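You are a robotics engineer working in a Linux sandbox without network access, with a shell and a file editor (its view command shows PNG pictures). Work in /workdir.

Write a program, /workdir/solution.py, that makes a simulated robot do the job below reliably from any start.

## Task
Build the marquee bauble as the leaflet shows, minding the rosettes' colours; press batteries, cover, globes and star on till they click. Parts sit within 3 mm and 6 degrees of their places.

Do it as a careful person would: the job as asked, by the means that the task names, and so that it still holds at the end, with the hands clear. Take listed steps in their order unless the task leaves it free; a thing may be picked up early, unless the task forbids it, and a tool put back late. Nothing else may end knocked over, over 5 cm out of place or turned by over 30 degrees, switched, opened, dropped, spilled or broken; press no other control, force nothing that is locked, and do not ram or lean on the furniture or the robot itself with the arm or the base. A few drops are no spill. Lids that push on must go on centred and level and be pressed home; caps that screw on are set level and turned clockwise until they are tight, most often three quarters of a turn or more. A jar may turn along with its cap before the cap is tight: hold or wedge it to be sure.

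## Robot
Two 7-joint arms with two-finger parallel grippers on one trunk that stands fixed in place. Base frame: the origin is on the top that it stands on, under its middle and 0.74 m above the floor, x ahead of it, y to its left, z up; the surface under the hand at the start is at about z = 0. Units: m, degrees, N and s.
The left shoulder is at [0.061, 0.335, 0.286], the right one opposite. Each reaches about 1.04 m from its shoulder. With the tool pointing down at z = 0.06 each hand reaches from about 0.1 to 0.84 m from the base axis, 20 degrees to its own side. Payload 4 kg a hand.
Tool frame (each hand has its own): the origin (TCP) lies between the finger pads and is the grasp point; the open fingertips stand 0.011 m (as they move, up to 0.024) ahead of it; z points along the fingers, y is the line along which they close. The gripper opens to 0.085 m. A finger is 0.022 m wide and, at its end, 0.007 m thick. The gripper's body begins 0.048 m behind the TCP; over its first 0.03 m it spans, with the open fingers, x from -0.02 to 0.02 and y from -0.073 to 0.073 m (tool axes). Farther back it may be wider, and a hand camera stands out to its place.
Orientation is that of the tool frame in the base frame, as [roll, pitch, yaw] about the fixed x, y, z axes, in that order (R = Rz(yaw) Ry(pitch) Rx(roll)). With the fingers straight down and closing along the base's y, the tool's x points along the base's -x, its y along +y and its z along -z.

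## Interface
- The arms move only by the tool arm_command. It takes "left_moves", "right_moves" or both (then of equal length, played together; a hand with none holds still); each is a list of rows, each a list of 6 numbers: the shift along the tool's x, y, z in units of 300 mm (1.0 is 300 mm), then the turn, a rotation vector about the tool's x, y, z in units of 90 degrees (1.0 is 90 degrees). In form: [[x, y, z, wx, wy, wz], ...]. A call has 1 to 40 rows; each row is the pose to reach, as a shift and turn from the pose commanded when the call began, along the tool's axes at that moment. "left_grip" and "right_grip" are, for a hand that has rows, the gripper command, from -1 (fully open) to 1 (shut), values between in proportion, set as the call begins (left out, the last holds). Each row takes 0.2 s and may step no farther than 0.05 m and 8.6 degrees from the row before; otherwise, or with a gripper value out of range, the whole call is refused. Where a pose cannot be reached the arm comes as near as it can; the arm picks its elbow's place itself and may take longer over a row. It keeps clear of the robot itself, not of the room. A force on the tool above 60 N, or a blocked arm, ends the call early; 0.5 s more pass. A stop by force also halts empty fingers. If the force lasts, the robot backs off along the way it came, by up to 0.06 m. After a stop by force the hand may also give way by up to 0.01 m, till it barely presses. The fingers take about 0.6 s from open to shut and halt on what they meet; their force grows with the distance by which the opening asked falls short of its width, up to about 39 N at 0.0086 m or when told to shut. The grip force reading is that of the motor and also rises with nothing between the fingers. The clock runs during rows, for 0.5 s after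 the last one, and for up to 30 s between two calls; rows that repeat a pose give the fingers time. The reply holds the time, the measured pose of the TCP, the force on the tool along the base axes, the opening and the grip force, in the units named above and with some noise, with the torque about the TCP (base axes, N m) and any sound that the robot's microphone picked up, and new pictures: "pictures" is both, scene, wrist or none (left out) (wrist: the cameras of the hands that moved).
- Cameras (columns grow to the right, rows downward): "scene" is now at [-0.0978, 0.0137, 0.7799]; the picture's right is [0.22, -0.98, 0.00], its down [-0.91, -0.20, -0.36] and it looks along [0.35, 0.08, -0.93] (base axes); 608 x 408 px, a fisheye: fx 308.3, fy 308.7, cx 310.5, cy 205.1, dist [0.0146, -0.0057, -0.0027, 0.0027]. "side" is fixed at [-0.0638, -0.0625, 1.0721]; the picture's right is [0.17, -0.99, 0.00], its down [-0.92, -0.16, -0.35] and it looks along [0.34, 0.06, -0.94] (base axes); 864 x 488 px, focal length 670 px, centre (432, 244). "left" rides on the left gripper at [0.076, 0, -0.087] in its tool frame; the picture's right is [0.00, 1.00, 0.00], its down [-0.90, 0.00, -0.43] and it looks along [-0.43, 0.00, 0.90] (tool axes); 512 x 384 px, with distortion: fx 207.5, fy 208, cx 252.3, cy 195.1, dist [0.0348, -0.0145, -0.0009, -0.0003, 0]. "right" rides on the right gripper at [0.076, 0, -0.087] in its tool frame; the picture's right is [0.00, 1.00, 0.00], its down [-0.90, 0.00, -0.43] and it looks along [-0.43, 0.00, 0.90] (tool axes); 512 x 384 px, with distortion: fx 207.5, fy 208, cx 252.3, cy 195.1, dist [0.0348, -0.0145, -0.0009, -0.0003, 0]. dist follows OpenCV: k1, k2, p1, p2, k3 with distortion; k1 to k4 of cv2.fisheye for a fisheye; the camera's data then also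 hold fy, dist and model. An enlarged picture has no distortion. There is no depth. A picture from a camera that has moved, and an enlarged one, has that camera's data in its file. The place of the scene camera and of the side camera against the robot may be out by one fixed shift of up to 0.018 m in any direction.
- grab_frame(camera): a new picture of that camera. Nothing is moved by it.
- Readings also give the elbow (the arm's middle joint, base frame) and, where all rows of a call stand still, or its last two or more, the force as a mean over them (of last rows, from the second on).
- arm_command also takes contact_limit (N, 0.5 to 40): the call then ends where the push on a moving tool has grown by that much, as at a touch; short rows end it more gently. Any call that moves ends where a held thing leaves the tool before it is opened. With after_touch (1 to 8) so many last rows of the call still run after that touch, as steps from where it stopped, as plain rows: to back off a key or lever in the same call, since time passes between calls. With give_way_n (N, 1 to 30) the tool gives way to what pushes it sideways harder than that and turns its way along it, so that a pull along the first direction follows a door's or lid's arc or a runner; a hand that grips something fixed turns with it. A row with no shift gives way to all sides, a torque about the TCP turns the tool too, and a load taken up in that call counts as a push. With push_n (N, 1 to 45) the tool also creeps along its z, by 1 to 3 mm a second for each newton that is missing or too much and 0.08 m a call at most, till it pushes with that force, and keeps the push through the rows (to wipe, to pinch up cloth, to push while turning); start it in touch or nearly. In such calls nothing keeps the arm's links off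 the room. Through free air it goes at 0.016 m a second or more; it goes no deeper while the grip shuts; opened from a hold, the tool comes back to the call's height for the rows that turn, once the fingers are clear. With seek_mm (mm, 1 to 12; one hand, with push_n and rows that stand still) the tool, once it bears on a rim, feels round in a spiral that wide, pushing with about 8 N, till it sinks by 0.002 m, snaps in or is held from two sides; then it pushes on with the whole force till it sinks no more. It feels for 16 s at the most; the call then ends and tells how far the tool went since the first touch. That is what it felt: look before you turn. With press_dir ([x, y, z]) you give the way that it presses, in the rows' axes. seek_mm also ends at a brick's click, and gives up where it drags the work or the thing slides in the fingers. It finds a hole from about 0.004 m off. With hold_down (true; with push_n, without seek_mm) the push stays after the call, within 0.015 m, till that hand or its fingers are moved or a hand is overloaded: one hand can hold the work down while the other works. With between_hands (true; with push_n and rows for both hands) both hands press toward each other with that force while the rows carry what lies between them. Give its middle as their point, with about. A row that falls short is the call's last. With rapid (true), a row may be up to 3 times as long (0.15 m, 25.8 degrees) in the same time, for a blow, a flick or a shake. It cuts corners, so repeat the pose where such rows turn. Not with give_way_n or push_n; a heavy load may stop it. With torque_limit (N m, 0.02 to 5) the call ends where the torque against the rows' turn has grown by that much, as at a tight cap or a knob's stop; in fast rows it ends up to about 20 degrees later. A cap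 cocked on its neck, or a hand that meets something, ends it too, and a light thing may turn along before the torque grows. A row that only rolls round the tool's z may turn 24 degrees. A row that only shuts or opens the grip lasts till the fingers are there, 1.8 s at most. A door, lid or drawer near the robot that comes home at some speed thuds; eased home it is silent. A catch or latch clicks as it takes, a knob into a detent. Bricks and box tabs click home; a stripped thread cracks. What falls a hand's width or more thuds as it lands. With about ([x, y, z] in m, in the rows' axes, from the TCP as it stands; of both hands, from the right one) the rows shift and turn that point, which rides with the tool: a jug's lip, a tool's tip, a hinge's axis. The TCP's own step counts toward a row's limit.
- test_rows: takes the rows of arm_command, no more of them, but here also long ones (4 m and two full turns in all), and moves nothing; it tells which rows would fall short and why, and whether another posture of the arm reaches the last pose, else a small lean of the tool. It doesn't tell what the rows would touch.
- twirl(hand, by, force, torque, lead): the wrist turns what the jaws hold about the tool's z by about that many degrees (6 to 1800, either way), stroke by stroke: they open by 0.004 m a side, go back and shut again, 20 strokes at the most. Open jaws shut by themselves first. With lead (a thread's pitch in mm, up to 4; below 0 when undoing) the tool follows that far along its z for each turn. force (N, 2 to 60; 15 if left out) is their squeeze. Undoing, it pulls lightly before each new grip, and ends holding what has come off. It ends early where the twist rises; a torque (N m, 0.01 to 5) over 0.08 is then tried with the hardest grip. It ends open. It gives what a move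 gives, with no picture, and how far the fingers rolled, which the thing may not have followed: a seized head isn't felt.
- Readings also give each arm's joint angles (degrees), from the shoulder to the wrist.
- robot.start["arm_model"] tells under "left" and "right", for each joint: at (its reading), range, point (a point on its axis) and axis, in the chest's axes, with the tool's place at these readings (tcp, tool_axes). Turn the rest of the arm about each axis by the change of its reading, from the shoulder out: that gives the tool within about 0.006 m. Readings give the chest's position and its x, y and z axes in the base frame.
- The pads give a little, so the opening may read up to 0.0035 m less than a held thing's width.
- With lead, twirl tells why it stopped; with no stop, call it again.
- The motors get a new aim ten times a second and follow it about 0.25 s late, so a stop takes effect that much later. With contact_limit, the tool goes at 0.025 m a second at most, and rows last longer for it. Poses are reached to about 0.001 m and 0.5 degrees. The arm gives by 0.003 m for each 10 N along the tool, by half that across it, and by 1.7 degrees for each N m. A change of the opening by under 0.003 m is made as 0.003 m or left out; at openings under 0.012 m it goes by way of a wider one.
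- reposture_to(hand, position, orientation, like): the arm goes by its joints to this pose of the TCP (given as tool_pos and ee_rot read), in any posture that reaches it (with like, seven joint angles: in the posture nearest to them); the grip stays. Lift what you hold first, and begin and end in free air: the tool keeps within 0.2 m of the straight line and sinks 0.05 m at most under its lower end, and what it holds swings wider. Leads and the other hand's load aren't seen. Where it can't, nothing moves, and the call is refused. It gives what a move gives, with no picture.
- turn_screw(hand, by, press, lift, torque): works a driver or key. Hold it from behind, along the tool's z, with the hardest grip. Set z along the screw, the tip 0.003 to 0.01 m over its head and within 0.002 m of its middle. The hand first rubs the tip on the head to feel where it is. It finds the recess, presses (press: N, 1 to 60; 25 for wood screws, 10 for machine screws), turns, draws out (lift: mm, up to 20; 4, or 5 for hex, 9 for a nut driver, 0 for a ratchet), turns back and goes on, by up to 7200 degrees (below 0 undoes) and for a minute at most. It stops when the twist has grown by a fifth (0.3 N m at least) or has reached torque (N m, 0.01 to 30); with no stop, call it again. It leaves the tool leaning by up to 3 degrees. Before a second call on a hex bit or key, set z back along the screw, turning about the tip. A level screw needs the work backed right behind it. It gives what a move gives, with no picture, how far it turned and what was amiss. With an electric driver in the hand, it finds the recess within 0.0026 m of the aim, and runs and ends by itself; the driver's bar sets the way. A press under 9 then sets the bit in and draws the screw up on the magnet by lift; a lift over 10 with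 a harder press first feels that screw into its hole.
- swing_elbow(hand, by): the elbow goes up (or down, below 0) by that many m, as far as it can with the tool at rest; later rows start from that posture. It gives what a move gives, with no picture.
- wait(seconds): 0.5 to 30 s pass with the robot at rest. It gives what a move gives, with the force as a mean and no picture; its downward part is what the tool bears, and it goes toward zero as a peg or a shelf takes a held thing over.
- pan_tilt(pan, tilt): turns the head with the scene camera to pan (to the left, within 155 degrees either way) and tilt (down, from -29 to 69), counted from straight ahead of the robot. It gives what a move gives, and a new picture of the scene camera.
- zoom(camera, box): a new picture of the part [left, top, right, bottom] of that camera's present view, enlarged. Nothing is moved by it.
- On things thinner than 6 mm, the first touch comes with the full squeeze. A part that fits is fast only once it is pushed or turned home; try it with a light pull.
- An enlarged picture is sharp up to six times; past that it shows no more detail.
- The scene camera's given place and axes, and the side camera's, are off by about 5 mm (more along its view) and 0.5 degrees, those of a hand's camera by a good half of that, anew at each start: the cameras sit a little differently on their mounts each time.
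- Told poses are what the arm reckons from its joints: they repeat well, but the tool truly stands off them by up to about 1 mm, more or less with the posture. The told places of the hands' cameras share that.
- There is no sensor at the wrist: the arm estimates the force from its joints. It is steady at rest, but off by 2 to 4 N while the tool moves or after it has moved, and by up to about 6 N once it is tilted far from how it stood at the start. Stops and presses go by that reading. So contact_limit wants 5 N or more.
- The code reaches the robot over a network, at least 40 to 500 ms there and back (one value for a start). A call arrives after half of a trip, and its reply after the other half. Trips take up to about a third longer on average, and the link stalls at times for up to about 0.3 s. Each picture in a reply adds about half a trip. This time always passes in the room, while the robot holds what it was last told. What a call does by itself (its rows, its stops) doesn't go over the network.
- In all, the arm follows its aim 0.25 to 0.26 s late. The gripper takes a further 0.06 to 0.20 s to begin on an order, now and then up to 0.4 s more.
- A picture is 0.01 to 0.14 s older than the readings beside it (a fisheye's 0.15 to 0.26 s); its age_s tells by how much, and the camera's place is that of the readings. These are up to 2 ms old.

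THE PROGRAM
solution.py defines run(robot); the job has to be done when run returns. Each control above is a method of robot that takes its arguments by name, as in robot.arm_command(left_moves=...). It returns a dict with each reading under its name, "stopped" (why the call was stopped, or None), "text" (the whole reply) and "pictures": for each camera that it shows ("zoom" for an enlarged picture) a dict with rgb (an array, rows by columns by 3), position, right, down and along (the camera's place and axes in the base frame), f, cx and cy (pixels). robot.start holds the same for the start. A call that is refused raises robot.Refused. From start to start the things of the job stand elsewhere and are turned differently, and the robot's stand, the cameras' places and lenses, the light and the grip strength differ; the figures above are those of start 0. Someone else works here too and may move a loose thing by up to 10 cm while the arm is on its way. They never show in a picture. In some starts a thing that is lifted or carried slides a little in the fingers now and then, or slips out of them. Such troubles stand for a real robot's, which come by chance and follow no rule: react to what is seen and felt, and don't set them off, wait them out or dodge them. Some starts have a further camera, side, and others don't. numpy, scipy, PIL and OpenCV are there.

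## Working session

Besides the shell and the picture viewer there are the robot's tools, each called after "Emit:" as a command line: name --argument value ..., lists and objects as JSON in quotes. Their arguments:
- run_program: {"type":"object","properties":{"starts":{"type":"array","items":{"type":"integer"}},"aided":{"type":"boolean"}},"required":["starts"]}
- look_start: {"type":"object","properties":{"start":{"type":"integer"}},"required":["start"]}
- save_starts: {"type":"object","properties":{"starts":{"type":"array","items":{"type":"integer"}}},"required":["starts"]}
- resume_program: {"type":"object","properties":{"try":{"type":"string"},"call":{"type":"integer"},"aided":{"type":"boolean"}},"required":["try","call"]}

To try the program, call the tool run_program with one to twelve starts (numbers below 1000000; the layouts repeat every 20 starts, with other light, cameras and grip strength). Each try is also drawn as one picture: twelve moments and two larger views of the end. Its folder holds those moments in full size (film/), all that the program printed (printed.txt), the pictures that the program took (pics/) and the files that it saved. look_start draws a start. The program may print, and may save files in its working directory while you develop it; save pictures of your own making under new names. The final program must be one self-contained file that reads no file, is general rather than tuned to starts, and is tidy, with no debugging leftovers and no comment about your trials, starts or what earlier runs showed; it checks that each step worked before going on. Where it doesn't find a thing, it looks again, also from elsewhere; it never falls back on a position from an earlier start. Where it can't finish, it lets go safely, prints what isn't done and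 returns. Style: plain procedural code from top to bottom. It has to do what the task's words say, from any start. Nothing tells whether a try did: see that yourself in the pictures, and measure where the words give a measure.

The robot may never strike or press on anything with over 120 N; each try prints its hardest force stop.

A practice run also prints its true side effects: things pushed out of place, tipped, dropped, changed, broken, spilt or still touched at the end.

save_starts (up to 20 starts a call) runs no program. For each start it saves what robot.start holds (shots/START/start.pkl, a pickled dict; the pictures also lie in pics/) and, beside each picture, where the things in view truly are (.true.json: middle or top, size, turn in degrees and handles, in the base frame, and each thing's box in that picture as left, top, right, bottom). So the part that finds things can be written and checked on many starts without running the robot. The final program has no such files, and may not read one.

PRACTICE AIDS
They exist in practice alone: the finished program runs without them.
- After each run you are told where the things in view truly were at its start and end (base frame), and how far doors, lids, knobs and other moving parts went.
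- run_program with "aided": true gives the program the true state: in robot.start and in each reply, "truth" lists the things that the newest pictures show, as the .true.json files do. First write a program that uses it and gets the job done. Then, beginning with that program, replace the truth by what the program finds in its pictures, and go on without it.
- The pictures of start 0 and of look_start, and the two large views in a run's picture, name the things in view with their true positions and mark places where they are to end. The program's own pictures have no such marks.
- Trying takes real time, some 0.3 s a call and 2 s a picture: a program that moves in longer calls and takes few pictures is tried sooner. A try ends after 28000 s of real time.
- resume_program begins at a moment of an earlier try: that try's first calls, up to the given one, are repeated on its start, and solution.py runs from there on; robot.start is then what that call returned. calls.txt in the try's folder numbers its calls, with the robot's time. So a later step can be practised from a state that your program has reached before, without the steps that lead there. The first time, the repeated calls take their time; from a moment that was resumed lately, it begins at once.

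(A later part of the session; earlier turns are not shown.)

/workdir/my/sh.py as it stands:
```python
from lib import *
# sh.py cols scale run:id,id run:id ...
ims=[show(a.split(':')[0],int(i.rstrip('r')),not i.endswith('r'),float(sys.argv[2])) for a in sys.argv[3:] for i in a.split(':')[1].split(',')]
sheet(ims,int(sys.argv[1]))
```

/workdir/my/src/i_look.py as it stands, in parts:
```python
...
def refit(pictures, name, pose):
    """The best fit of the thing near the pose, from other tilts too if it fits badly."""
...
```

```bash
cd /workdir; n=$(grep -n "build_in globe" runs/013_start0/log.txt | head -1 | cut -d: -f1); tail -n +$n runs/013_start0/log.txt | grep -v -E "set_grip|pick_up  ->|set_in  ->|build_in  ->|press  ->|inspect  -> \(" | cut -c1-150 | head -300
```

```text
[339 t445] build_in globe [52. 30. 47.]y0.0l[0. 0.]
[339 t445]  pick_up globe [ 310.  -193.7   17.4]y108.1l[-24.   72.7] False
[340 t445]   plan_grasp  -> (right,[ 307.4 -186.1   34.6]y108.3l[-7.8 23.7],0.041,27)  
[342 t457]   refit  -> ([ 309.6 -192.6   19.5]y109.4l[-22.5  76.4],0.989) (pic342) 
[342 t457]   refit  -> ([ 363.8 -146.9   19.1]y179.9l[-78.1   0.8],1) (pic342) 
[343 t457]   plan_grasp  -> (right,[ 307.6 -185.7   34.9]y106.4l[-7.1 24. ],0.041,27)  
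[345 t459]   refit  -> ([ 309.7 -193.1   18.6]y111.4l[-22.7  76.6],0.988) (pic342,pic345) 
[346 t459]   plan_grasp  -> (right,[ 307.7 -186.2   34. ]y106.5l[-7.1 24. ],0.041,27)  
[350 t466]   feel  -> 0.711 r err[0.9 0.3] at [ 308.6 -185.9   34.8]y106.5l[-7.  23.6] F[-1.1  1.3  4.9] o41.7 q7 8 
[353 t470]  stand_up 
[354 t470]   put_down [ 282.6 -195.5   35.4]y119.1l[ 26.9 -48.3]
[357 t476]    feel  -> 3.45 r err[-0.3  0.3] at [ 282.3 -195.2   38.4]y119.2l[ 27.2 -48.3] F[ 2.2 -0.5  0.5] o24.9 q7 109 
[359 t479]  pick_up globe [ 275.1 -182.4   28.5]y120.1l[ 0.2 -0. ] True
[360 t479]   plan_grasp  -> (right,[ 275.1 -182.4   45.5]y150.0l[ 0.2 -0. ],0.041,27)  
[364 t484]   refit  -> ([ 273.  -182.2   27.2]y123.1l[-0.4  0.1],1) (pic364) 
[365 t484]   plan_grasp  -> (right,[ 272.9 -182.2   44.2]y150.0l[-0.4  0.1],0.041,27)  
[369 t490]   feel  -> -0.321 r err[-0.6  0.1] at [ 272.3 -182.1   43.9]y150.0l[-0.4  0.3] F[-0.8 -1.1  0.8] o42.9 q7 57 
[372 t494]  set_in [52. 30. 47.]y0.0l[0. 0.]
[375 t496]   sight_seat  -> True [349.1 -12.4   0. ]y-0.9l[-0.  0.] q1.00 pic[375] 
[378 t499]   sight_held  -> pic378 q0.90 n1 in [-0.4 -0.2 18.3] now [399.9  17.   67.2]y134.2l[ 0.1 -0. ] 
[381 t504]   feel  -> 7.18 r err[-0.2 -0.1] at [401.   17.1  66.5]y161.1l[0.1 0.3] F[ 0.3 -0.8  1.4] o26.4 q7 80 
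[383 t506]   press right [401.3  16.7  61.7]
[388 t512]    feel  -> 9.41 r err[-0.1 -0.2] at [401.2  16.5  85.1]y161.2l[-0.1 -0.1] F[-0.2 -0.7 -0.2] o0.0 q7 81 
[389 t512]      ~ {'push_n': 12} [401.7  17.6  84.7] F [-1.6 -1.8 12.6] None 
[390 t514]      ~ {'push_n': 20} [402.2  18.8  83.7] F [-0.5 -3.1 20.4] heard: snap 
[392 t518] build_in globe [ 52. -30.  47.]y0.0l[0. 0.]
[392 t518]  pick_up globe [ 363.8 -146.9   19.1]y179.9l[-78.1   0.8] False
[393 t518]   plan_grasp  -> (right,[ 358.8 -146.9   35.4]y179.4l[-17.    0.2],0.041,27)  
[395 t521]   refit  -> ([ 364.  -146.6   18.6]y175.2l[-79.4  -8.5],0.989) (pic395) 
[395 t521]   refit  -> ([ 378.8 -122.6   19.8]y178.2l[-70.    2.5],0.453) (pic395) 
[395 t521]   refit  -> ([ 392.6 -124.2   15.6]y48.1l[49.9 36.2],0.443) (pic395) 
[396 t521]   plan_grasp  -> (right,[ 357.9 -147.2   34.5]y-173.9l[-20.9  -2.2],0.041,27)  
[398 t526]   refit  -> ([ 364.2 -146.7   17.9]y175.8l[-79.9  -8.3],0.983) (pic395,pic398) 
[399 t526]   plan_grasp  -> (right,[ 358.1 -147.3   33.8]y-174.1l[-20.9  -2.2],0.041,27)  
[403 t533]   feel  -> 0.214 r err[ 0.5 -0.6] at [ 358.6 -147.9   34.2]y-174.0l[-21.   -1.8] F[ 0.8 -0.6  1.9] o41.1 q7 33 
[406 t538]  stand_up 
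[407 t538]   put_down [ 321.4 -157.5   33.8]y122.1l[ 31.5 -50.2]
[410 t544]    feel  -> 2.01 r err[-0.5  0.1] at [ 320.9 -157.4   35.3]y122.0l[ 31.8 -50.4] F[ 0.5 -1.4  3.7] o24.9 q7 111 
[412 t547]  pick_up globe [ 312.9 -144.5   27.1]y120.0l[ 0.3 -0.2] True
[413 t547]   plan_grasp  -> (right,[ 313.  -144.6   44. ]y45.0l[ 0.3 -0.2],0.041,27)  
[417 t553]   refit  -> ([ 312.4 -145.4   26. ]y119.1l[0.1 0.3],0.949) (pic417) 
[418 t553]   plan_grasp  -> (right,[ 312.4 -145.4   43. ]y45.0l[0.1 0.3],0.041,27)  
[422 t559]   feel  -> 0.0751 r err[-0.5 -0. ] at [ 311.9 -145.4   43.1]y45.2l[0.2 0.2] F[-0.2 -0.5  0.9] o42.9 q7 5 
[425 t563]  set_in [ 52. -30.  47.]y0.0l[0. 0.]
[428 t565]   sight_seat  -> True [348.2 -13.1   0. ]y-0.9l[-0.  0.] q1.00 pic[428] 
[431 t568]   sight_held  -> pic431 q0.76 n1 in [ 0.2 -0.3 17.2] now [399.  -42.9  68.3]y118.7l[ 0.3 -0. ] 
[434 t572]   feel  -> 7.25 r err[0.2 0.1] at [399.9 -44.2  65.5]y45.3l[-0.1 -0.1] F[-0.8 -0.9  0.7] o26.4 q7 2 
[436 t574]   press right [399.9 -43.8  61.8]
[441 t580]    feel  -> 9.25 r err[0.5 0.1] at [400.4 -43.7  85. ]y45.3l[-0.  0.] F[ 0.5 -1.2  1.1] o0.0 q7 2 
[442 t580]      ~ {'push_n': 12} [400.7 -43.2  84.6] F [-0.8 -1.3 11.8] None 
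[443 t582]      ~ {'push_n': 20} [400.8 -42.8  83.5] F [-3.9 -3.2 20.3] heard: snap 
[445 t586] build_in globe [  0. -60.  47.]y0.0l[0. 0.]
[445 t586]  pick_up globe [ 306.7 -345.5   17.3]y38.4l[65.7 42. ] False
[446 t586]   plan_grasp  -> (right,[ 313.5 -341.2   34.5]y32.6l[21.1 13.5],0.041,27)  
[448 t590]   refit  -> ([ 306.9 -344.5   19.3]y39.5l[68.6 40.8],1) (pic448) 
[448 t590]   refit  -> ([ 310.7 -423.9   14.1]y161.6l[ 88.3 -40.4],0.884) (pic448) 
[448 t590]   refit  -> ([ 280.9 -324.5   18.4]y177.8l[100.9  -2.4],0.408) (pic448) 
[449 t590]   plan_grasp  -> (right,[ 313.1 -340.8   34.8]y30.8l[21.5 12.8],0.041,27)  
[451 t594]   refit  -> ([ 306.5 -344.8   18.2]y39.7l[68.9 41.1],0.994) (pic448,pic451) 
[452 t594]   plan_grasp  -> (right,[ 311.7 -341.6   34.1]y30.8l[18.  10.8],0.041,27)  
[456 t601]   feel  -> 0.528 r err[0.1 0.2] at [ 311.8 -341.4   34.6]y31.0l[17.9 11. ] F[ 0.  -1.3  0.1] o41.7 q7 16 
[459 t605]  stand_up 
[460 t605]   put_down [ 320.6 -157.9   34.5]y118.5l[ 27.9 -52.2]
[463 t612]    feel  -> 0.4 r err[0.1 0.3] at [ 320.7 -157.6   34.4]y118.8l[ 28.  -52.1] F[ 1.  -0.2 -0.1] o24.9 q7 123 
[465 t614]  pick_up globe [ 313.5 -144.4   25.4]y120.2l[-0.2 -0. ] True
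[466 t614]   plan_grasp  -> (right,[ 313.4 -144.4   42.4]y45.0l[-0.2 -0. ],0.041,27)  
[470 t620]   refit  -> ([ 312.6 -144.9   26. ]y120.5l[0.1 0.4],0.91) (pic470) 
[471 t620]   plan_grasp  -> (right,[ 312.6 -144.8   43. ]y45.0l[0.1 0.4],0.041,27)  
[475 t627]   feel  -> -0.198 r err[-0.3  0.2] at [ 312.3 -144.6   42.8]y44.9l[-0.3  0.3] F[-0.1 -0.5  1.2] o42.9 q7 17 
[478 t631]  set_in [  0. -60.  47.]y0.0l[0. 0.]
[481 t633]   sight_seat  -> True [347.9 -12.8   0. ]y-0.9l[-0.  0.] q0.98 pic[481] 
[484 t636]   sight_held  -> pic484 q0.84 n1 in [-0.1 -0.3 17. ] now [347.6 -73.   68.5]y119.0l[-0.4 -0.2] 
[487 t640]   feel  -> 7.08 r err[0.4 0.8] at [347.6 -72.1  65.1]y43.9l[-0.3  0.1] F[-0.1 -0.9  2.4] o26.4 q7 9 
[489 t642]   press right [347.4 -72.1  61.6]
[494 t648]    feel  -> 9.38 r err[0.4 0.2] at [347.8 -71.9  85. ]y43.4l[ 0.1 -0. ] F[-0.8 -1.4  1. ] o0.0 q7 8 
[495 t648]      ~ {'push_n': 12} [348.2 -71.8  84.5] F [-0.9 -1.4 12. ] None 
[496 t650]      ~ {'push_n': 20} [349.3 -71.   83.4] F [-0.9 -2.9 19.5] heard: snap 
[498 t655] build_in globe [-52. -30.  47.]y0.0l[0. 0.]
[498 t655]  pick_up globe [ 310.7 -423.9   14.1]y161.6l[ 88.3 -40.4] False
[499 t655]   plan_grasp  -> (right,[ 320.4 -430.2   29.2]y-23.3l[ 31.3 -20.5],0.041,27)  
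[501 t658]   refit  -> ([ 313.4 -427.4   16. ]y-162.0l[ 84.7 -38.4],0.82) (pic501) 
[501 t658]   refit  -> ([ 395.3 -474.9   86.1]y-5.4l[ -1.8 -35.8],0.565) (pic501) 
[502 t658]   plan_grasp  -> (right,[ 322.1 -433.3   31.8]y-22.9l[ 27.8 -18.7],0.041,27)  
[504 t662]   refit  -> ([ 310.2 -425.1   11.7]y-156.9l[ 89.6 -38.1],0.96) (pic501,pic504) 
[505 t662]   plan_grasp  -> (right,[ 309.7 -427.    30.6]y-23.8l[-1.4 -5.9],0.041,27)  
[509 t668]   refit  -> ([ 309.7 -425.    11.3]y-162.2l[ 89.7 -38.4],0.97) (pic504,pic509) 
[510 t668]   plan_grasp  -> (right,[ 309.2 -426.9   30.2]y-23.9l[-1.5 -5.9],0.041,27)  
[514 t674]   feel  -> -0.478 r err[1.2 0.1] at [ 310.4 -426.8   29.8]y-24.1l[-1.7 -6.2] F[ 0.1  1.  -0.8] o41.7 q7 52 
[517 t678]  stand_up 
[518 t678]   put_down [ 314.1 -143.9   38.1]y45.0l[-0. -0.]
[521 t685]    feel  -> -0.011 r err[ 0.2 -0.5] at [ 314.3 -144.4   37.6]y44.8l[ 0.1 -0. ] F[ 0.3 -0.4  0.2] o25.2 q7 18 
[523 t688]  pick_up globe [ 313.6 -145.2   19. ]y-72.4l[68.5 68.3] True
[524 t688]   plan_grasp  -> (right,[ 313.8 -145.    36. ]y44.9l[0.7 0.7],0.041,27)  
[526 t690]   refit  -> ([ 311.  -146.7   19. ]y1.9l[56.9 56.2],0.952) (pic526) 
[527 t690]   plan_grasp  -> (right,[ 315.8 -141.9   36.8]y44.7l[14.9 14.8],0.041,27)  
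[529 t693]   refit  -> ([ 310.7 -146.8   18.3]y-1.1l[57.1 56.5],0.958) (pic526,pic529) 
[530 t693]   plan_grasp  -> (right,[ 315.6 -142.    36. ]y44.7l[14.9 14.8],0.041,27)  
[534 t700]   feel  -> 0.138 r err[ 0.7 -0.4] at [ 316.3 -142.4   36.1]y44.3l[14.8 14.6] F[-0.1 -0.4  1.1] o42.9 q7 12 
[537 t704]  stand_up 
[538 t704]   put_down [ 320.3 -159.5   35.5]y114.5l[ 25. -54.]
[541 t710]    feel  -> 0.514 r err[-0.  -0.2] at [ 320.3 -159.7   35.5]y114.1l[ 24.4 -54.3] F[ 0.8 -0.7  1. ] o24.9 q7 114 
[543 t713]  pick_up globe [ 313.6 -144.8   25.5]y104.5l[-0.2 -0.1] True
[544 t713]   plan_grasp  -> (right,[ 313.5 -144.8   42.5]y45.0l[-0.2 -0.1],0.041,27)  
[548 t719]   refit  -> ([ 312.5 -144.5   25.8]y104.6l[0.  0.4],0.949) (pic548) 
[549 t719]   plan_grasp  -> (right,[ 312.5 -144.4   42.8]y45.0l[0.  0.4],0.041,27)  
[553 t725]   feel  -> 0.744 r err[-0.2 -0.3] at [ 312.3 -144.7   43.5]y45.1l[-0.   0.8] F[ 0.4 -0.8  0.6] o42.9 q7 7 
[556 t729]  set_in [-52. -30.  47.]y0.0l[0. 0.]
[559 t731]   sight_seat  -> True [348.4 -12.5   0. ]y-0.9l[-0.  0.] q0.87 pic[559] 
[562 t734]   sight_held  -> pic562 q0.77 n1 in [ 0.3 -0.5 17.8] now [296.8 -40.3  68.9]y118.8l[-0.1 -0.2] 
[565 t738]   feel  -> 6.24 r err[0.7 0.5] at [296.9 -41.7  65.1]y59.8l[-0.3  0.2] F[ 0.6 -1.   1.2] o26.4 q7 4 
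[567 t740]   press right [296.7 -41.2  60.8]
[572 t746]    feel  -> 9.93 r err[0.7 0.5] at [297.4 -40.7  84.7]y59.3l[0.2 0.1] F[ 0.5 -0.4  1.6] o0.0 q7 4 
[573 t746]      ~ {'push_n': 12} [297.6 -40.4  83.6] F [ 0.3 -2.1 11.3] heard: snap 
[575 t751] build_in globe [-52.  30.  47.]y0.0l[0. 0.]
[575 t751]  pick_up globe [ 253.9 -139.2   17.4]y9.7l[76.5 13.6] False
[576 t751]   plan_grasp  -> (right,[ 258.8 -138.3   33.6]y10.0l[16.7  3. ],0.041,27)  
[578 t753]   refit  -> ([ 254.2 -138.6   19.9]y-0.4l[5.4 1. ],0.973) (pic578) 
[579 t753]   plan_grasp  -> (right,[ 255.8 -138.3   36.8]y15.0l[5.4 1. ],0.041,27)  
[581 t757]   refit  -> ([ 254.5 -138.7   20.6]y-6.5l[9.7 2.9],0.991) (pic578,pic581) 
[582 t757]   plan_grasp  -> (right,[ 257.4 -137.9   37.3]y15.0l[9.7 2.9],0.041,27)  
[586 t763]   feel  -> 0.259 r err[-0.1 -0.1] at [ 257.3 -138.    37.6]y14.8l[9.9 3.1] F[-1.5 -1.4 -0.3] o40.8 q7 -17 
[589 t768]  set_in [-52.  30.  47.]y0.0l[0. 0.]
[592 t770]   sight_seat  -> True [348.8 -12.3   0. ]y-0.9l[-0.  0.] q1.00 pic[592] 
[595 t774]   sight_held  -> pic595 q0.71 n1 in [ 0.2 -0.  19.4] now [297.8  18.1  66.7]y14.0l[-0.1 -0.1] 
[598 t778]   feel  -> 5.37 r err[-0.2 -0.1] at [296.9  18.4  65.8]y35.4l[0.  0.3] F[ 0.8 -0.7 -0.5] o24.9 q7 -22 
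[600 t781]   press right [297.   18.4  59.9]
[605 t787]    feel  -> 9.13 r err[ 0.4 -0.2] at [297.4  18.2  83. ]y35.4l[-0.  -0.1] F[ 1.4 -0.7  0.7] o0.0 q7 -21 
[606 t787]      ~ {'push_n': 12} [299.7  19.8  82.6] F [ 1.6 -3.6 12.3] None 
[607 t789]      ~ {'push_n': 20} [300.6  20.2  82.4] F [ 2.5 -3.6 19. ] None 
[608 t791]      ~ {'push_n': 28} [301.6  21.1  82.2] F [ 2.6 -4.7 26.1] None 
[609 t793]      ~ {'push_n': 36} [302.9  22.   81.7] F [ 1.9 -4.7 34.5] None 
[610 t795]      ~ {'push_n': 45} [303.7  23.5  81.7] F [ 2.2 -4.7 45.4] None 
[611 t797]      ~ {'push_n': 45} [303.8  23.8  81.7] F [ 0.7 -4.9 45.6] None 
[613 t801]  pick_up globe [297.   18.4  46.4]y14.4l[-0. -0.] False
[614 t801]   plan_grasp  -> (right,[297.   18.4  63.4]y45.0l[-0. -0.],0.041,27)  
[615 t801]   refit  -> ([283.1  39.8  40.9]y41.7l[46.3 69.2],0.955) (pic615) 
[616 t801]   plan_grasp  -> (right,[287.7  46.6  55.7]y56.2l[16.1 24.1],0.041,27)  
[619 t806]   refit  -> ([281.7  39.7  38. ]y-53.6l[46.3 78.6],0.875) (pic615,pic619) 
[620 t806]   plan_grasp  -> (right,[285.7  49.3  51.5]y57.6l[14.3 34.6],0.041,27)  
[624 t814]   feel  -> 0.223 r err[-0.3  0.5] at [285.4  49.8  51.5]y57.3l[14.6 34.4] F[-1.4  0.2  0.2] o41.7 q7 -8 
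[627 t818]  stand_up 
[628 t818]   put_down [ 319.8 -157.    35.8]y116.9l[ 25.  -48.2]
[631 t825]    feel  -> 0.954 r err[ 0.7 -0.6] at [ 320.5 -157.6   36.3]y116.8l[ 25.2 -48.7] F[ 0.7 -1.2  1.8] o25.5 q7 98 
[633 t827]  pick_up globe [ 314.2 -145.2   26.2]y119.9l[ 0.3 -0.4] True
[634 t827]   plan_grasp  -> (right,[ 314.3 -145.3   43.2]y105.0l[ 0.3 -0.4],0.041,27)  
[638 t832]   refit  -> ([ 314.1 -146.7   26. ]y118.8l[0.1 0.4],0.936) (pic638) 
[639 t832]   plan_grasp  -> (right,[ 314.1 -146.6   43. ]y105.0l[0.1 0.4],0.041,27)  
[643 t838]   feel  -> 0.142 r err[ 0.5 -0.4] at [ 314.6 -147.    43.2]y104.9l[-0.1  0.1] F[ 0.9 -0.6  2. ] o39.9 q7 26 
[646 t843]  set_in [-52.  30.  47.]y0.0l[0. 0.]
[649 t845]   sight_seat  -> True [349.4 -11.3   0. ]y-0.9l[-0.  0.] q1.00 pic[649] 
[652 t847]   sight_held  -> pic652 q0.88 n1 in [ 0.4 -0.4 17.9] now [297.   19.6  68.3]y133.9l[-0.2  0.3] 
[655 t852]   feel  -> 6.47 r err[-0.4 -0.1] at [298.   19.1  65.4]y120.3l[-0.2 -0.4] F[-0.1 -1.2  1.8] o26.1 q7 30 
[657 t854]   press right [297.5  19.3  61. ]
[662 t861]    feel  -> 10 r err[-0.2  1. ] at [297.3  20.3  85. ]y120.2l[0.3 0.1] F[-0.5 -0.2  0.5] o0.0 q7 32 
[663 t861]      ~ {'push_n': 12} [297.3  20.7  83.6] F [-2.6 -2.2 12.7] heard: snap 
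[665 t865] build_in globe [ 0. 60. 47.]y0.0l[0. 0.]
[665 t865]  pick_up globe [550.4 192.6  17.5]y-178.9l[-78.6   0.3] False
[666 t865]   plan_grasp  -> (right,[540.  195.5  33.1]y-174.3l[-33.3   9.2],0.041,27)  
[668 t869]   refit  -> ([551.6 192.9  16.2]y0.5l[-13.9 -10.8],0.446) (pic668) 
[668 t869]   refit  -> ([578.2 216.8  15.2]y5.2l[57.9 10.9],0.401) (pic668) 
[668 t869]   refit  -> ([625.5 230.4  17. ]y-4.0l[-96.8  15.3],0.46) (pic668) 
[668 t869]   inspect  -> None  cpu3
[669 t869]   refit  -> ([660.2 236.5  17.8]y34.0l[68.8 37.7],0.536) (pic669) 
[669 t869]   refit  -> ([627.7 225.   17.9]y169.1l[-78.6  20.4],0.49) (pic669) 
[669 t869]   refit  -> ([644.2 233.6  18.4]y-179.6l[-59.9  -0. ],0.651) (pic669) 
[669 t869]   inspect  -> None  cpu3
[669 t869]  pick_up globe [ 58.4 434.6  17.5]y-97.0l[-10.  -76.3] False
[670 t869]     ~test_rows: right hand (row 8: the arm would meet the other arm; short by 0.041 m and 7.0 degrees; no 
[671 t869]     ~test_rows: right hand (row 8: the arm would meet the other arm; short by 0.034 m and 5.0 degrees; no 
[672 t869]     ~test_rows: right hand (row 8: the arm would meet the other arm; short by 0.031 m and 5.0 degrees; no 
[673 t869]     ~test_rows: right hand (row 7: the arm would meet the other arm; short by 0.016 m and 3.0 degrees; no 
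[674 t869]     ~test_rows: right hand (row 8: the arm would meet the other arm; short by 0.044 m and 7.0 degrees; no 
[675 t869]     ~test_rows: right hand (row 8: the arm would meet the other arm; short by 0.041 m and 7.0 degrees; no 
[676 t869]     ~test_rows: right hand (row 8: the arm would meet the other arm; short by 0.023 m and 4.0 degrees; no 
[677 t869]     ~test_rows: right hand (row 8: the arm would meet the other arm; short by 0.04 m and 6.0 degrees; no c
[677 t869]   plan_grasp  -> (right,[ 57.8 429.7  33.7]y-97.5l[ -2.2 -16.9],0.041,27)  
[681 t886]     ~reposture
[684 t895]   TRAVEL FAILED right [  4.4 407.2 129.4]y-97.5l[ -2.2 -16.9] at [ 69.9 225.3 161.7]y-132.2l[ -1.5 -13.3] F[ 1.6 -1.6 -0.7] o41.1 q7 170
[684 t895]  pick_up globe [ 78.6 519.8  17.4]y108.6l[-26.4  74.1] False
[686 t900]   plan_grasp  -> (left,[ 76.2 526.6  32.8]y109.6l[-8.4 23.6],0.041,27)  
[690 t906]   inspect  -> None  
[691 t906]   refit  -> ([ -1.2 574.8  17.2]y68.2l[32.6 69.9],0.499) (pic691) 
[691 t906]   refit  -> ([ -1.2 574.8  17.2]y68.2l[32.6 69.9],0.499) (pic691) 
[691 t906]   inspect  -> None  cpu3
[691 t906]  pick_up globe [  81.  -543.9   17.4]y132.9l[-53.2  59.7] False
[694 t915]   plan_grasp  -> (right,[  82.8 -545.9   34.2]y-48.3l[ 6.  -6.7],0.041,27)  
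[696 t918]   inspect  -> None  
[697 t918]   inspect  -> None  
[697 t918]  pick_up globe [ 202.8 -478.    17.9]y-96.3l[ -9.4 -76.9] False
[698 t918]   plan_grasp  -> (right,[ 202.  -485.1   33.3]y-96.9l[ -3.  -24.8],0.041,27)  
[700 t922]   inspect  -> None  
[701 t922]   refit  -> ([ 331.5 -445.9   16.7]y2.5l[-100.8  -10.6],0.511) (pic701) 
[701 t922]   inspect  -> None  
[701 t922]  pick_up globe [ 97.  574.1  17.7]y40.6l[53.8 54.7] False
[704 t929]   plan_grasp  -> (left,[102.1 579.2  33.1]y45.5l[17.5 17.8],0.041,27)  
[706 t933]   refit  -> ([ 33.8 573.7  18. ]y20.9l[71.6 30.9],0.372) (pic706) 
[706 t933]   inspect  -> None  
[707 t933]   refit  -> ([140.2 608.2  17.6]y-115.8l[-26.6 -74.7],0.416) (pic707) 
[707 t933]   refit  -> ([135.1 639.2  16.4]y89.6l[ 2.5 57.9],0.439) (pic707) 
[707 t933]   refit  -> ([114.3 574.1  18.1]y25.1l[63.5 34.8],0.434) (pic707) 
[707 t933]   inspect  -> None  cpu4
[707 t933]  survey 
[711 t942]  pick_up globe [550.4 192.7  17.5]y-179.3l[-78.7   0.3] False
[712 t942]   plan_grasp  -> (left,[538.  192.7  31.8]y179.8l[-41.    0.2],0.041,27)  
[715 t955]   refit  -> ([557.3 219.2  16.7]y-9.3l[-96.7  20.7],0.49) (pic715) 
[715 t955]   inspect  -> None  
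[716 t955]   inspect  -> None  
[716 t955]  pick_up globe [ 171.7 -629.5   17.5]y144.4l[-63.2  45.5] False
[718 t962]   plan_grasp  -> (right,[ 165.8 -627.2   33.3]y141.9l[-20.1   8.2],0.041,27)  
[721 t968]   inspect  -> None  
[722 t968]   refit  -> ([ 291.5 -614.    17.6]y156.5l[-65.8  24.4],0.483) (pic722) 
[722 t968]   refit  -> ([ 294.8 -644.4   17.1]y45.4l[-70.9 -70.9],0.4) (pic722) 
[722 t968]   inspect  -> None  cpu2
[722 t968]  pick_up globe [ 59.7 428.7  17.4]y-83.7l[  8.3 -78.6] False
[725 t977]   plan_grasp  -> (left,[ 58.8 436.8  32.3]y96.0l[-3.  28.8],0.041,27)  
[728 t982]   inspect  -> None  
[729 t982]   refit  -> ([ 92.  489.3  17.1]y82.2l[ 6.  75.9],0.431) (pic729) 
[729 t982]   refit  -> ([ -1.2 347.   16.3]y89.4l[ 0.1 59.9],0.469) (pic729) 
[729 t982]   refit  -> ([ -2.9 336.   17.1]y-90.1l[ -3.8 100.9],0.42) (pic729) 
[729 t982]   inspect  -> None  cpu3
[729 t982]  pick_up globe [ 167.2 -502.1   17.5]y48.1l[50.9 61.2] False
[732 t992]   plan_grasp  -> (right,[ 174.7 -495.    31. ]y53.3l[27.1 25.7],0.041,27)  
[734 t994]   inspect  -> None  
[735 t994]   refit  -> ([ 270.8 -614.3   17.2]y0.8l[-98.7  -1.8],0.433) (pic735) 
[735 t994]   refit  -> ([ 280.1 -613.3   17.7]y0.2l[-99.5  -0.2],0.442) (pic735) 
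[735 t994]   inspect  -> None  cpu3
[735 t994]  pick_up globe [ 79.5 502.7  17.4]y-70.3l[ 27.5 -70.9] False
[737 t1001]   plan_grasp  -> (left,[ 77.7 507.4  33.6]y111.2l[-6.1 15.8],0.041,27)  
[740 t1006]   inspect  -> None  
[741 t1006]   refit  -> ([ 92.1 531.9  17.2]y-134.0l[-40.2 -42.3],0.488) (pic741) 
[741 t1006]   refit  -> ([ 15.  555.8  17.5]y40.8l[-70.9 -69.2],0.431) (pic741) 
[741 t1006]   inspect  -> None  cpu3
[741 t1006]  pick_up globe [  74.  -517.4   17.5]y121.0l[-40.   66.5] False
[744 t1015]   plan_grasp  -> (right,[  76.  -520.7   34.1]y-59.0l[  6.7 -11.1],0.041,27)  
[746 t1018]   inspect  -> None  
[747 t1018]   refit  -> ([ 133.3 -523.6   17.5]y14.0l[73.7 19.9],0.398) (pic747) 
[747 t1018]   inspect  -> None  
[747 t1018]  sweep (globe)
[787 t1078]  pick_up globe [400.  328.4  17.2]y98.8l[-13.2  75.3] False
[789 t1082]   plan_grasp  -> (left,[398.6 336.3  34.4]y99.9l[-4.3 24.6],0.041,27)  
[792 t1087]   refit  -> ([328.6 254.5  17.8]y-0.1l[-1.6 -5. ],0.565) (pic792) 
[792 t1087]   refit  -> ([354.1 279.8  20.5]y-92.5l[ -8.  -64.5],0.42) (pic792) 
[792 t1087]   inspect  -> None  cpu3
[793 t1087]   refit  -> ([535.1 250.5  19.1]y129.1l[ 57.4 -84.7],0.395) (pic793) 
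[793 t1087]   inspect  -> None  
[793 t1087]  pick_up globe [ 438.5 -439.2   16.9]y-14.7l[ 71.2 -34.1] False
[796 t1097]   plan_grasp  -> (right,[ 444.4 -443.6   32.2]y-23.1l[ 20.5 -15.3],0.041,27)  
[798 t1101]   refit  -> ([ 437.7 -439.    13.2]y1.3l[11.2 -7.9],0.865) (pic798) 
[798 t1101]   refit  -> ([ 450.9 -449.    22.3]y94.1l[ 68.4 -65.5],0.49) (pic798) 
[799 t1101]   plan_grasp  -> (right,[ 441.3 -441.6   31.6]y0.0l[11.2 -7.9],0.041,27)  
[801 t1106]   refit  -> ([ 437.3 -438.8   12.3]y2.9l[15.6 -4.1],0.93) (pic798,pic801) 
[802 t1106]   plan_grasp  -> (right,[ 442.4 -440.1   30.6]y15.0l[15.6 -4.1],0.041,27)  
[806 t1114]   feel  -> 0.583 r err[0.8 0.6] at [ 443.2 -439.5   31. ]y15.4l[15.6 -4.4] F[ 0.1 -2.   0.4] o41.7 q7 42 
[809 t1119]  set_in [ 0. 60. 47.]y0.0l[0. 0.]
[812 t1122]   sight_seat  -> True [349.8 -12.1   0. ]y-0.9l[-0.  0.] q1.00 pic[812] 
[815 t1125]   sight_held  -> pic815 q0.91 n2 in [-5.9 -0.6 21.9] now [350.5  43.4  67.5]y74.0l[-0.3 -0. ] 
[818 t1130]   feel  -> 3.66 r err[0.8 0.7] at [352.5  54.5  66.6]y87.7l[ 0.3 -0.2] F[-1.  -2.3  5.8] o26.1 q7 30 
[820 t1133]   press right [351.6  48.7  58.1]
[825 t1139]    feel  -> 10.7 r err[-0.4  0.9] at [351.2  49.6  82.8]y87.7l[0.3 0.3] F[ 0.6 -2.4  0.5] o0.0 q7 30 
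[826 t1139]      ~ {'push_n': 12} [352.6  51.1  82.4] F [ 0.1 -1.4 12.4] None 
[827 t1141]      ~ {'push_n': 20} [353.   53.   82.3] F [-1.9 -2.2 21.2] None 
[828 t1143]      ~ {'push_n': 28} [354.3  53.4  82.2] F [-1.4 -1.5 26.8] None 
[829 t1145]      ~ {'push_n': 36} [355.8  55.9  81.7] F [-0.6  1.4 35.8] None 
[830 t1147]      ~ {'push_n': 45} [360.4  60.3  80.3] F [ 4.4  3.9 45.1] None 
[831 t1149]      ~ {'push_n': 45} [363.1  60.3  79.3] F [ 8.3  5.2 42.1] None 
[833 t1153]  pick_up globe [351.6  48.7  44.6]y74.5l[ 0.1 -0.2] False
[834 t1153]   plan_grasp  -> (right,[351.6  48.7  61.6]y90.0l[ 0.1 -0.2],0.041,27)  
[835 t1153]   refit  -> ([353.3  54.5  39.5]y89.9l[ 8.9 80.9],1) (pic835) 
[836 t1153]   plan_grasp  -> (right,[354.2  62.7  54.4]y83.7l[ 3.2 28.8],0.041,27)  
[839 t1159]   refit  -> ([353.   54.1  38.3]y-94.9l[ 7.8 94.2],0.92) (pic835,pic839) 
[840 t1159]   plan_grasp  -> (right,[353.8  63.4  52.5]y85.2l[ 2.7 32.9],0.041,27)  
[844 t1167]   feel  -> 0.207 r err[-0.2  0.1] at [353.6  63.5  52.7]y85.3l[ 2.6 33. ] F[-2.4 -0.1  0.7] o41.7 q7 24 
[847 t1171]  stand_up 
[848 t1171]   put_down [ 371.  -165.9   33.7]y120.0l[ 30.6 -53.3]
[851 t1178]    feel  -> 1.56 r err[-0.3 -0. ] at [ 370.7 -165.9   34.8]y120.2l[ 30.6 -53.4] F[ 1.6 -0.6  1.2] o24.9 q7 120 
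[853 t1180]  pick_up globe [ 363.1 -152.8   26.6]y120.1l[-0.1 -0.2] True
[854 t1180]   plan_grasp  -> (right,[ 363.1 -152.9   43.6]y135.0l[-0.1 -0.2],0.041,27)  
[858 t1185]   refit  -> ([ 362.8 -153.1   25.6]y-0.6l[0.3 0.6],0.935) (pic858) 
[859 t1185]   plan_grasp  -> (right,[ 362.8 -152.9   42.6]y135.0l[0.3 0.6],0.041,27)  
[863 t1192]   feel  -> -0.611 r err[0.1 0.4] at [ 362.9 -152.5   42. ]y134.7l[0.2 0.9] F[-0.9 -1.7 -0.2] o39.9 q7 68 
[866 t1196]  set_in [ 0. 60. 47.]y0.0l[0. 0.]
[869 t1198]   sight_seat  -> False [349.8 -12.1   0. ]y-0.9l[-0.  0.] q0.18 pic[869] 
[873 t1203]   find_tray  -> False [349.8 -12.1   0. ]y-0.9l[-0.  0.] cpu2
[873 t1203]   put_down [ 362.9 -152.5   42. ]y134.7l[0.2 0.9]
[876 t1214]    feel  -> 0.745 r err[0.4 0.4] at [ 363.3 -152.1   42.2]y134.9l[0.1 1. ] F[0.1 0.2 1.7] o26.4 q7 70 
[878 t1216]  pick_up globe [ 363.4 -152.5   25.8]y-0.4l[0.2 0.7] True
[879 t1216]   plan_grasp  -> (right,[ 363.5 -152.3   42.8]y135.0l[0.2 0.7],0.041,27)  
[881 t1218]   refit  -> ([ 362.9 -152.5   25.6]y-0.7l[0.  0.3],0.923) (pic881) 
[882 t1218]   plan_grasp  -> (right,[ 362.9 -152.4   42.6]y135.0l[0.  0.3],0.041,27)  
[886 t1225]   feel  -> 0.0148 r err[0.5 0. ] at [ 363.4 -152.4   42.6]y135.3l[-0.1 -0.1] F[-0.3 -1.5 -0.6] o42.9 q7 70 
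[889 t1229]  set_in [ 0. 60. 47.]y0.0l[0. 0.]
[892 t1232]   sight_seat  -> False [349.8 -12.1   0. ]y-0.9l[-0.  0.] q0.11 pic[892] 
[897 t1237]   find_tray  -> False [349.8 -12.1   0. ]y-0.9l[-0.  0.] cpu2
[897 t1237]   put_down [ 363.4 -152.4   42.6]y135.3l[-0.1 -0.1]
[901 t1247]    feel  -> 0.368 r err[-0.6 -0.2] at [ 362.8 -152.6   42.5]y135.3l[-0.1 -0.2] F[-0.5 -0.9  0.8] o26.4 q7 74 
[903 t1249]  pick_up globe [ 362.6 -152.4   25.5]y-0.7l[0.  0.1] True
[904 t1249]   plan_grasp  -> (right,[ 362.6 -152.4   42.5]y135.0l[0.  0.1],0.041,27)  
[906 t1252]   refit  -> ([ 362.3 -152.5   25.8]y-1.7l[0.2 0.4],0.961) (pic906) 
[907 t1252]   plan_grasp  -> (right,[ 362.4 -152.4   42.8]y135.0l[0.2 0.4],0.041,27)  
[911 t1258]   feel  -> -0.157 r err[-0.4  0.1] at [ 362.  -152.3   42.6]y134.8l[0.2 0.2] F[-1.3 -0.8  0.6] o39.9 q7 73 
```

```bash
cd /workdir; cat > my/lg.sh <<'E'
# lg.sh run fromcall tocall
awk -v a=$2 -v b=$3 '{n=substr($1,2)+0; if ($1 ~ /^\[/) k=n; if (k>=a && k<=b) print}' /workdir/runs/$1/log.txt | grep -v -E "set_grip|pick_up  -> True|set_in  -> True|build_in  -> True|press  -> True|inspect  -> \(|refit.*,0\.[0-5][0-9]*\) " | sed -E 's/ +/ /g; s/\[ /[/g; s/ \]/]/g; s/ t[0-9]+\]/]/' | cut -c1-${4:-140}
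E
sh my/lg.sh 013_start2 525 800; echo; sh my/lg.sh 013_start15 740 800
```

```text
[525] ~ {'push_n': 12} [344. -174.3 84.4] F [-0.5 -1.7 11.4] None 
[526] ~ {'push_n': 20} [344.6 -173.5 83.9] F [-1.2 -1.5 20.4] None 
[527] ~ {'push_n': 28} [345. -173.5 83.1] F [-2.4 -2.2 27.4] heard: snap 
[529] build_in globe [-52. -30. 47.]y0.0l[0. 0.]
[529] pick_up globe [272.4 -404.5 20.2]y-160.3l[-76.8 -13.] False
[530] plan_grasp -> (right,[273.9 -404.3 37.2]y9.6l[4.9 0.8],0.041,27) 
[532] refit -> ([271.6 -403.4 19.5]y-173.2l[-78.1 -11.2],1) (pic532) 
[533] plan_grasp -> (right,[273. -403.2 36.4]y8.2l[4.9 0.7],0.041,27) 
[535] refit -> ([271.5 -403.5 19.1]y-179.3l[-78.2 -11.2],0.983) (pic532,pic535) 
[536] plan_grasp -> (right,[273. -403.3 36.]y8.1l[4.9 0.7],0.041,27) 
[540] feel -> 0.159 r err[1. 0.3] at [274. -403. 36.1]y8.3l[5. 0.8] F[-0.1 -0.5 2.5] o41.6 q7 -46 
[543] stand_up 
[544] put_down [473.6 -217.8 36.7]y165.0l[-0. -0.]
[547] feel -> 0.365 r err[0.8 -0.3] at [474.4 -218.1 36.6]y164.9l[-0.1 -0.1] F[0. 0.1 1.3] o24.8 q7 85 
[549] pick_up globe [475.4 -218.4 19.4]y-28.7l[81.1 -22.1] True
[550] plan_grasp -> (right,[475.1 -218.3 36.4]y164.7l[-1. 0.3],0.041,27) 
[552] refit -> ([472.2 -217.2 19.6]y-15.6l[65.2 -17.8],0.989) (pic552) 
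[553] plan_grasp -> (right,[474.8 -217.9 36.4]y-15.3l[8.7 -2.4],0.041,27) 
[557] refit -> ([472.5 -217.4 19.]y-20.3l[77.1 -20.8],0.994) (pic552,pic557) 
[558] plan_grasp -> (right,[472.8 -217.4 36.]y-15.1l[1. -0.3],0.041,27) 
[562] feel -> 0.22 r err[0.3 0.] at [473.1 -217.4 36.2]y-15.0l[1. -0.5] F[0. -1.1 2.2] o40.9 q7 -62 
[565] stand_up 
[566] put_down [474.7 -218. 36.7]y15.0l[-0. -0.]
[569] feel -> -0.492 r err[-0. -0.6] at [474.7 -218.6 35.7]y15.3l[-0. 0.1] F[0.2 -0.5 2.] o24.8 q7 -39 
[571] pick_up globe [474.5 -218.7 18.5]y9.0l[76. 20.7] True
[572] plan_grasp -> (right,[474.8 -218.7 35.5]y15.2l[1. 0.3],0.041,27) 
[574] refit -> ([474.5 -217.7 18.9]y5.6l[77.4 20.1],0.976) (pic574) 
[575] plan_grasp -> (right,[474.8 -217.6 35.9]y14.6l[1. 0.3],0.041,27) 
[579] feel -> -0.107 r err[-0.3 -0.4] at [474.5 -218. 35.8]y14.8l[1.2 0.] F[-0.1 0.1 2.3] o42.7 q7 -38 
[582] stand_up 
[583] put_down [474.1 -218.1 36.4]y15.0l[-0. -0.]
[586] feel -> 0.298 r err[0.4 0.] at [474.5 -218.1 36.2]y15.2l[-0. 0.] F[-0.3 -0.8 0.9] o24.8 q7 -39 
[588] pick_up globe [474.9 -218.1 19.3]y5.4l[76. 20.4] True
[589] plan_grasp -> (right,[475.2 -218. 36.3]y15.1l[1. 0.3],0.041,27) 
[591] refit -> ([474.6 -217.2 19.1]y11.2l[77.1 20.4],0.988) (pic591) 
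[592] plan_grasp -> (right,[474.9 -217.2 36.1]y14.8l[1. 0.3],0.041,27) 
[596] feel -> 0.272 r err[-0.3 0.3] at [474.6 -216.9 36.4]y15.2l[1. 0.2] F[-1.4 -0.3 1.] o42.7 q7 -38 
[599] stand_up 
[600] put_down [474.3 -218.1 36.8]y15.0l[-0. -0.]
[603] feel -> 0.382 r err[0.8 0.2] at [475.1 -217.9 36.7]y15.2l[0. -0.] F[-0.8 -0.2 1.7] o24.8 q7 -39 
[605] pick_up globe [475.3 -217.9 19.4]y11.0l[76.1 20.2] True
[606] plan_grasp -> (right,[475.6 -217.8 36.4]y14.9l[1. 0.3],0.041,27) 
[608] refit -> ([475.2 -217.4 19.3]y6.8l[77.4 19.5],0.988) (pic608) 
[609] plan_grasp -> (right,[475.5 -217.3 36.3]y14.2l[1. 0.2],0.041,27) 
[613] feel -> -0.323 r err[-0.3 -0.6] at [475.2 -217.9 36.]y14.2l[1. 0.5] F[-1.5 -0.6 2.2] o40.9 q7 -39 
[616] stand_up 
[617] put_down [474.1 -218.2 36.2]y15.0l[-0. -0.]
[620] feel -> 0.209 r err[-0. -0.3] at [474.1 -218.5 35.9]y15.2l[0. -0.1] F[2.4 -0.2 2.7] o24.8 q7 -39 
[622] pick_up globe [474.5 -218.3 19.2]y10.0l[76. 20.5] True
[623] plan_grasp -> (right,[474.8 -218.2 36.2]y15.1l[1. 0.3],0.041,27) 
[625] refit -> ([474.3 -218. 19.2]y8.0l[77.1 21.1],0.976) (pic625) 
[626] plan_grasp -> (right,[474.6 -218. 36.2]y15.3l[1. 0.3],0.041,27) 
[630] feel -> -0.581 r err[-0.5 -0.2] at [474.1 -218.2 35.6]y15.4l[1.1 0.] F[-1. 0.5 1.5] o42.7 q7 -37 
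[633] stand_up 
[634] put_down [473.9 -222.1 35.9]y15.0l[-0. -0.]
[637] feel -> 0.461 r err[-0.1 0.1] at [473.8 -222. 35.9]y15.2l[0.1 0.] F[-1.3 0.2 1.3] o24.8 q7 -39 
[639] pick_up globe [474.4 -221.9 19.5]y6.9l[76.2 20.7] True
[640] plan_grasp -> (right,[474.6 -221.9 36.5]y15.2l[1. 0.3],0.041,27) 
[642] refit -> ([474.2 -221.7 19.2]y14.2l[76.9 21.],1) (pic642) 
[643] plan_grasp -> (right,[474.5 -221.7 36.2]y15.3l[1. 0.3],0.041,27) 
[647] feel -> 0.00245 r err[0.1 -0.6] at [474.6 -222.3 36.2]y15.2l[1. 0.6] F[1. -0.2 0.4] o42.7 q7 -38 
[650] stand_up 
[651] put_down [474.4 -222.2 36.5]y15.0l[-0. -0.]
[654] feel -> 0.0752 r err[0.3 -0.6] at [474.7 -222.8 36.1]y15.2l[-0. 0.] F[1.4 -0.5 1.2] o24.8 q7 -38 
[656] pick_up globe [474.8 -222.7 19.1]y15.8l[75.9 20.6] True
[657] plan_grasp -> (right,[475.1 -222.6 36.1]y15.2l[1. 0.3],0.041,27) 
[659] refit -> ([474.6 -222.6 19.1]y13.4l[76.9 21.5],1) (pic659) 
[660] plan_grasp -> (right,[474.9 -222.5 36.1]y15.6l[1. 0.3],0.041,27) 
[664] feel -> -0.252 r err[-0.1 -0.5] at [474.8 -223. 35.8]y15.5l[1.1 0.2] F[-1.1 0. 1.6] o42.7 q7 -37 
[667] stand_up 
[668] put_down [474.3 -222.1 36.2]y15.0l[-0. -0.]
[671] feel -> 0.234 r err[0.2 0.3] at [474.5 -221.8 36.]y15.2l[0.1 0.1] F[0.7 -0.3 2.3] o24.8 q7 -39 
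[673] pick_up globe [474.7 -221.8 19.3]y12.3l[76. 20.9] True
[674] plan_grasp -> (right,[475. -221.7 36.3]y15.4l[1. 0.3],0.041,27) 
[676] refit -> ([474.1 -221.7 19.3]y9.3l[76.9 21.3],0.988) (pic676) 
[677] plan_grasp -> (right,[474.4 -221.6 36.3]y15.5l[1. 0.3],0.041,27) 
[681] feel -> 0.167 r err[-0.3 0.2] at [474.1 -221.4 36.5]y15.5l[1. 0.5] F[1.4 1. 0.6] o42.7 q7 -38 
[684] stand_up 
[685] put_down [474.3 -222.2 36.7]y15.0l[-0. -0.]
[688] feel -> 0.931 r err[0.4 -0.2] at [474.7 -222.4 37.1]y15.0l[-0. 0.] F[-0.1 -0.6 4.3] o24.8 q7 -39 
[690] pick_up globe [474.9 -222.3 19.9]y10.4l[76.1 20.3] True
[691] plan_grasp -> (right,[475.2 -222.2 36.9]y14.9l[1. 0.3],0.041,27) 
[693] refit -> ([475.1 -222. 19.3]y6.6l[77.1 20.2],0.976) (pic693) 
[694] plan_grasp -> (right,[475.4 -221.9 36.3]y14.7l[1. 0.3],0.041,27) 
[698] feel -> -0.74 r err[-0.2 0.] at [475.2 -221.9 35.6]y14.6l[1. 0.4] F[-0.5 -0.4 1.8] o40.9 q7 -38 
[701] stand_up 
[702] put_down [474.3 -220.2 35.8]y15.0l[-0. -0.]
[705] feel -> 0.647 r err[0.3 -0.] at [474.6 -220.2 35.9]y15.2l[0.2 0.1] F[-0.5 0.1 3.3] o24.8 q7 -39 
[707] pick_up globe [474.8 -220.2 19.6]y7.8l[76.1 20.8] True
[708] plan_grasp -> (right,[475.1 -220.1 36.6]y15.3l[1. 0.3],0.041,27) 
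[710] refit -> ([473.8 -219.9 19.2]y14.0l[76.8 21.1],0.988) (pic710) 
[711] plan_grasp -> (right,[474.1 -219.9 36.2]y15.4l[1. 0.3],0.041,27) 
[715] feel -> -0.422 r err[0.3 -0.1] at [474.4 -220. 35.8]y15.2l[1. 0.3] F[1.3 -2.5 1.5] o42.7 q7 -38 
[718] stand_up 
[719] put_down [474.8 -222. 36.1]y15.0l[-0. -0.]
[722] feel -> 0.32 r err[-0.2 -0.3] at [474.6 -222.3 35.9]y15.2l[0.1 -0.2] F[-1.3 -0.1 2.9] o24.8 q7 -38 
[724] pick_up globe [474.3 -222.3 19.3]y15.1l[75.8 20.8] True
[725] plan_grasp -> (right,[474.6 -222.2 36.3]y15.3l[1. 0.3],0.041,27) 
[727] refit -> ([473.8 -221.7 19.]y10.1l[77. 20.8],0.988) (pic727) 
[728] plan_grasp -> (right,[474.1 -221.6 36.]y15.1l[1. 0.3],0.041,27) 
[732] feel -> -0.199 r err[0.1 0.4] at [474.2 -221.2 35.8]y15.2l[1. 0.3] F[1. -0.2 1.8] o42.7 q7 -38 
[735] stand_up 
[736] put_down [474.7 -222. 36.3]y15.0l[-0. -0.]
[739] feel -> -0.00169 r err[-0. 0.2] at [474.7 -221.8 35.8]y15.2l[0.1 -0.2] F[-0.5 -0.2 2.4] o24.8 q7 -39 
[741] build_in -> False 

[740] press right [299.7 116.8 61.5]
[745] feel -> 8.78 r err[0.4 0.3] at [300.1 117.1 84.3]y-164.1l[0. -0.4] F[1.9 0.8 0.6] o0.0 q7 99 
[746] ~ {'push_n': 12} [300.2 117.4 83.9] F [2.1 -0.5 11.] None 
[747] ~ {'push_n': 20} [300.3 118.9 82.7] F [1.4 -1.3 21.1] heard: snap 
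[749] build_in globe [0. 60. 47.]y0.0l[0. 0.]
[749] pick_up globe [556.4 188. 17.6]y-171.0l[-78.3 -9.2] False
[749] plan_grasp -> None cpu6
[749] pick_up -> False 
[749] pick_up globe [56.4 -506.4 17.4]y-153.6l[-63.9 -37.] False
[750] ~test_rows: right hand (row 17: joint 4 at its end (1 is at the shoulder); short by 0.337 m and 14.0 d
[751] ~test_rows: right hand (row 17: joint 4 at its end (1 is at the shoulder); short by 0.411 m and 14.0 d
[752] ~test_rows: right hand (row 9: joint 4 at its end (1 is at the shoulder); short by 0.348 m and 2.0 deg
[753] ~test_rows: right hand (row 17: joint 4 at its end (1 is at the shoulder); short by 0.164 m and 11.0 d
[754] ~test_rows: right hand (row 17: joint 4 at its end (1 is at the shoulder); short by 0.337 m and 14.0 d
[755] ~test_rows: right hand (row 9: joint 4 at its end (1 is at the shoulder); short by 0.354 m and 2.0 deg
[756] ~test_rows: right hand (row 10: joint 4 at its end (1 is at the shoulder); short by 0.341 m and 2.0 de
[757] ~test_rows: right hand (row 16: joint 4 at its end (1 is at the shoulder); short by 0.206 m and 13.0 d
[757] plan_grasp -> (right,[51.2 -509.4 33.2]y-149.9l[-18.2 -10.5],0.041,27) 
[759] Traceback (most recent call last):
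 File "solution.py", line 1422, in run
 try: _run(_Robot(robot))
 ~~~~^^^^^^^^^^^^^^^
 File "solution.py", line 1353, in run
 build(robot, stages)
 ~~~~~^^^^^^^^^^^^^^^
 File "solution.py", line 1340, in build
 if not build_in(robot, *stages[0][0]):
 ~~~~~~~~^^^^^^^^^^^^^^^^^^^^^^
 File "solution.py", line 1379, in g
 t=_tm.process_time(); r=f(*a,**k); t=_tm.process_time()-t
 ~^^^^^^^^
 File "solution.py", line 1316, in build_in
 if not fetch(robot, name):
 ~~~~~^^^^^^^^^^^^^
 File "solution.py", line 1103, in fetch
 if pick_up(robot, name, pose, score > 1):
 ~~~~~~~^^^^^^^^^^^^^^^^^^^^^^^^^^^^^^
 File "solution.py", line 1379, in g
 t=_tm.process_time(); r=f(*a,**k); t=_tm.process_time()-t
 ~^^^^^^^^
 File "solution.py", line 1067, in pick_up
 found = close_in(robot, name, pose, known)
 File "solution.py", line 1033, in close_in
 if not travel(robot, hand, raised(ready) if known else first_view(hand, ready, spread), spread):
 ~~~~~~^^^^^^^^^^^^^^^^^^^^^^^^^^^^^^^^^^^^^^^^^^^^^^^^^^^^^^^^^^^^^^^^^^^^^^^^^^^^^^^^^^
 File "solution.py", line 1417, in travel
 r=_tr(robot,hand,goal,*a)
 File "solution.py", line 300, in travel
 if swing(robot, hand, goal, width):
 ~~~~~^^^^^^^^^^^^^^^^^^^^^^^^^^
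 File "solution.py", line 278, in swing
 return any(follow(robot, hand, route(hand, goal), width, rapid=True) for _ in range(2))
 File "solution.py", line 278, in <genexpr>
 return any(follow(robot, hand, route(hand, goal), width, rapid=True) for _ in range(2))
 ~~~~~~^^^^^^^^^^^^^^^^^^^^^^^^^^^^^^^^^^^^^^^^^^^^^^^^^^^
 File "solution.py", line 225, in follow
 if play(robot, hand, poses[:count], width, **options)["stopped"]:
 ~~~~^^^^^^^^^^^^^^^^^^^^^^^^^^^^^^^^^^^^^^^^^^^^^^
 File "solution.py", line 197, in play
 reply = robot.arm_command(**{hand + "_moves": as_rows(start, poses)}, **options)
 File "solution.py", line 1388, in g
 _n[0]+=1; r=getattr(s.r,k)(**a)
 ~~~~~~~~~~~~~~^^^^^
 ~~~~~~~~~~~~^^
Refused: row 5 steps farther than a row can; nothing moved
```

```bash
cd /workdir/my; python3 sh.py 3 0.8 013_start0:578,581,595,798,801,815 013_start15:45,149,219
```

```text
(no output)
```

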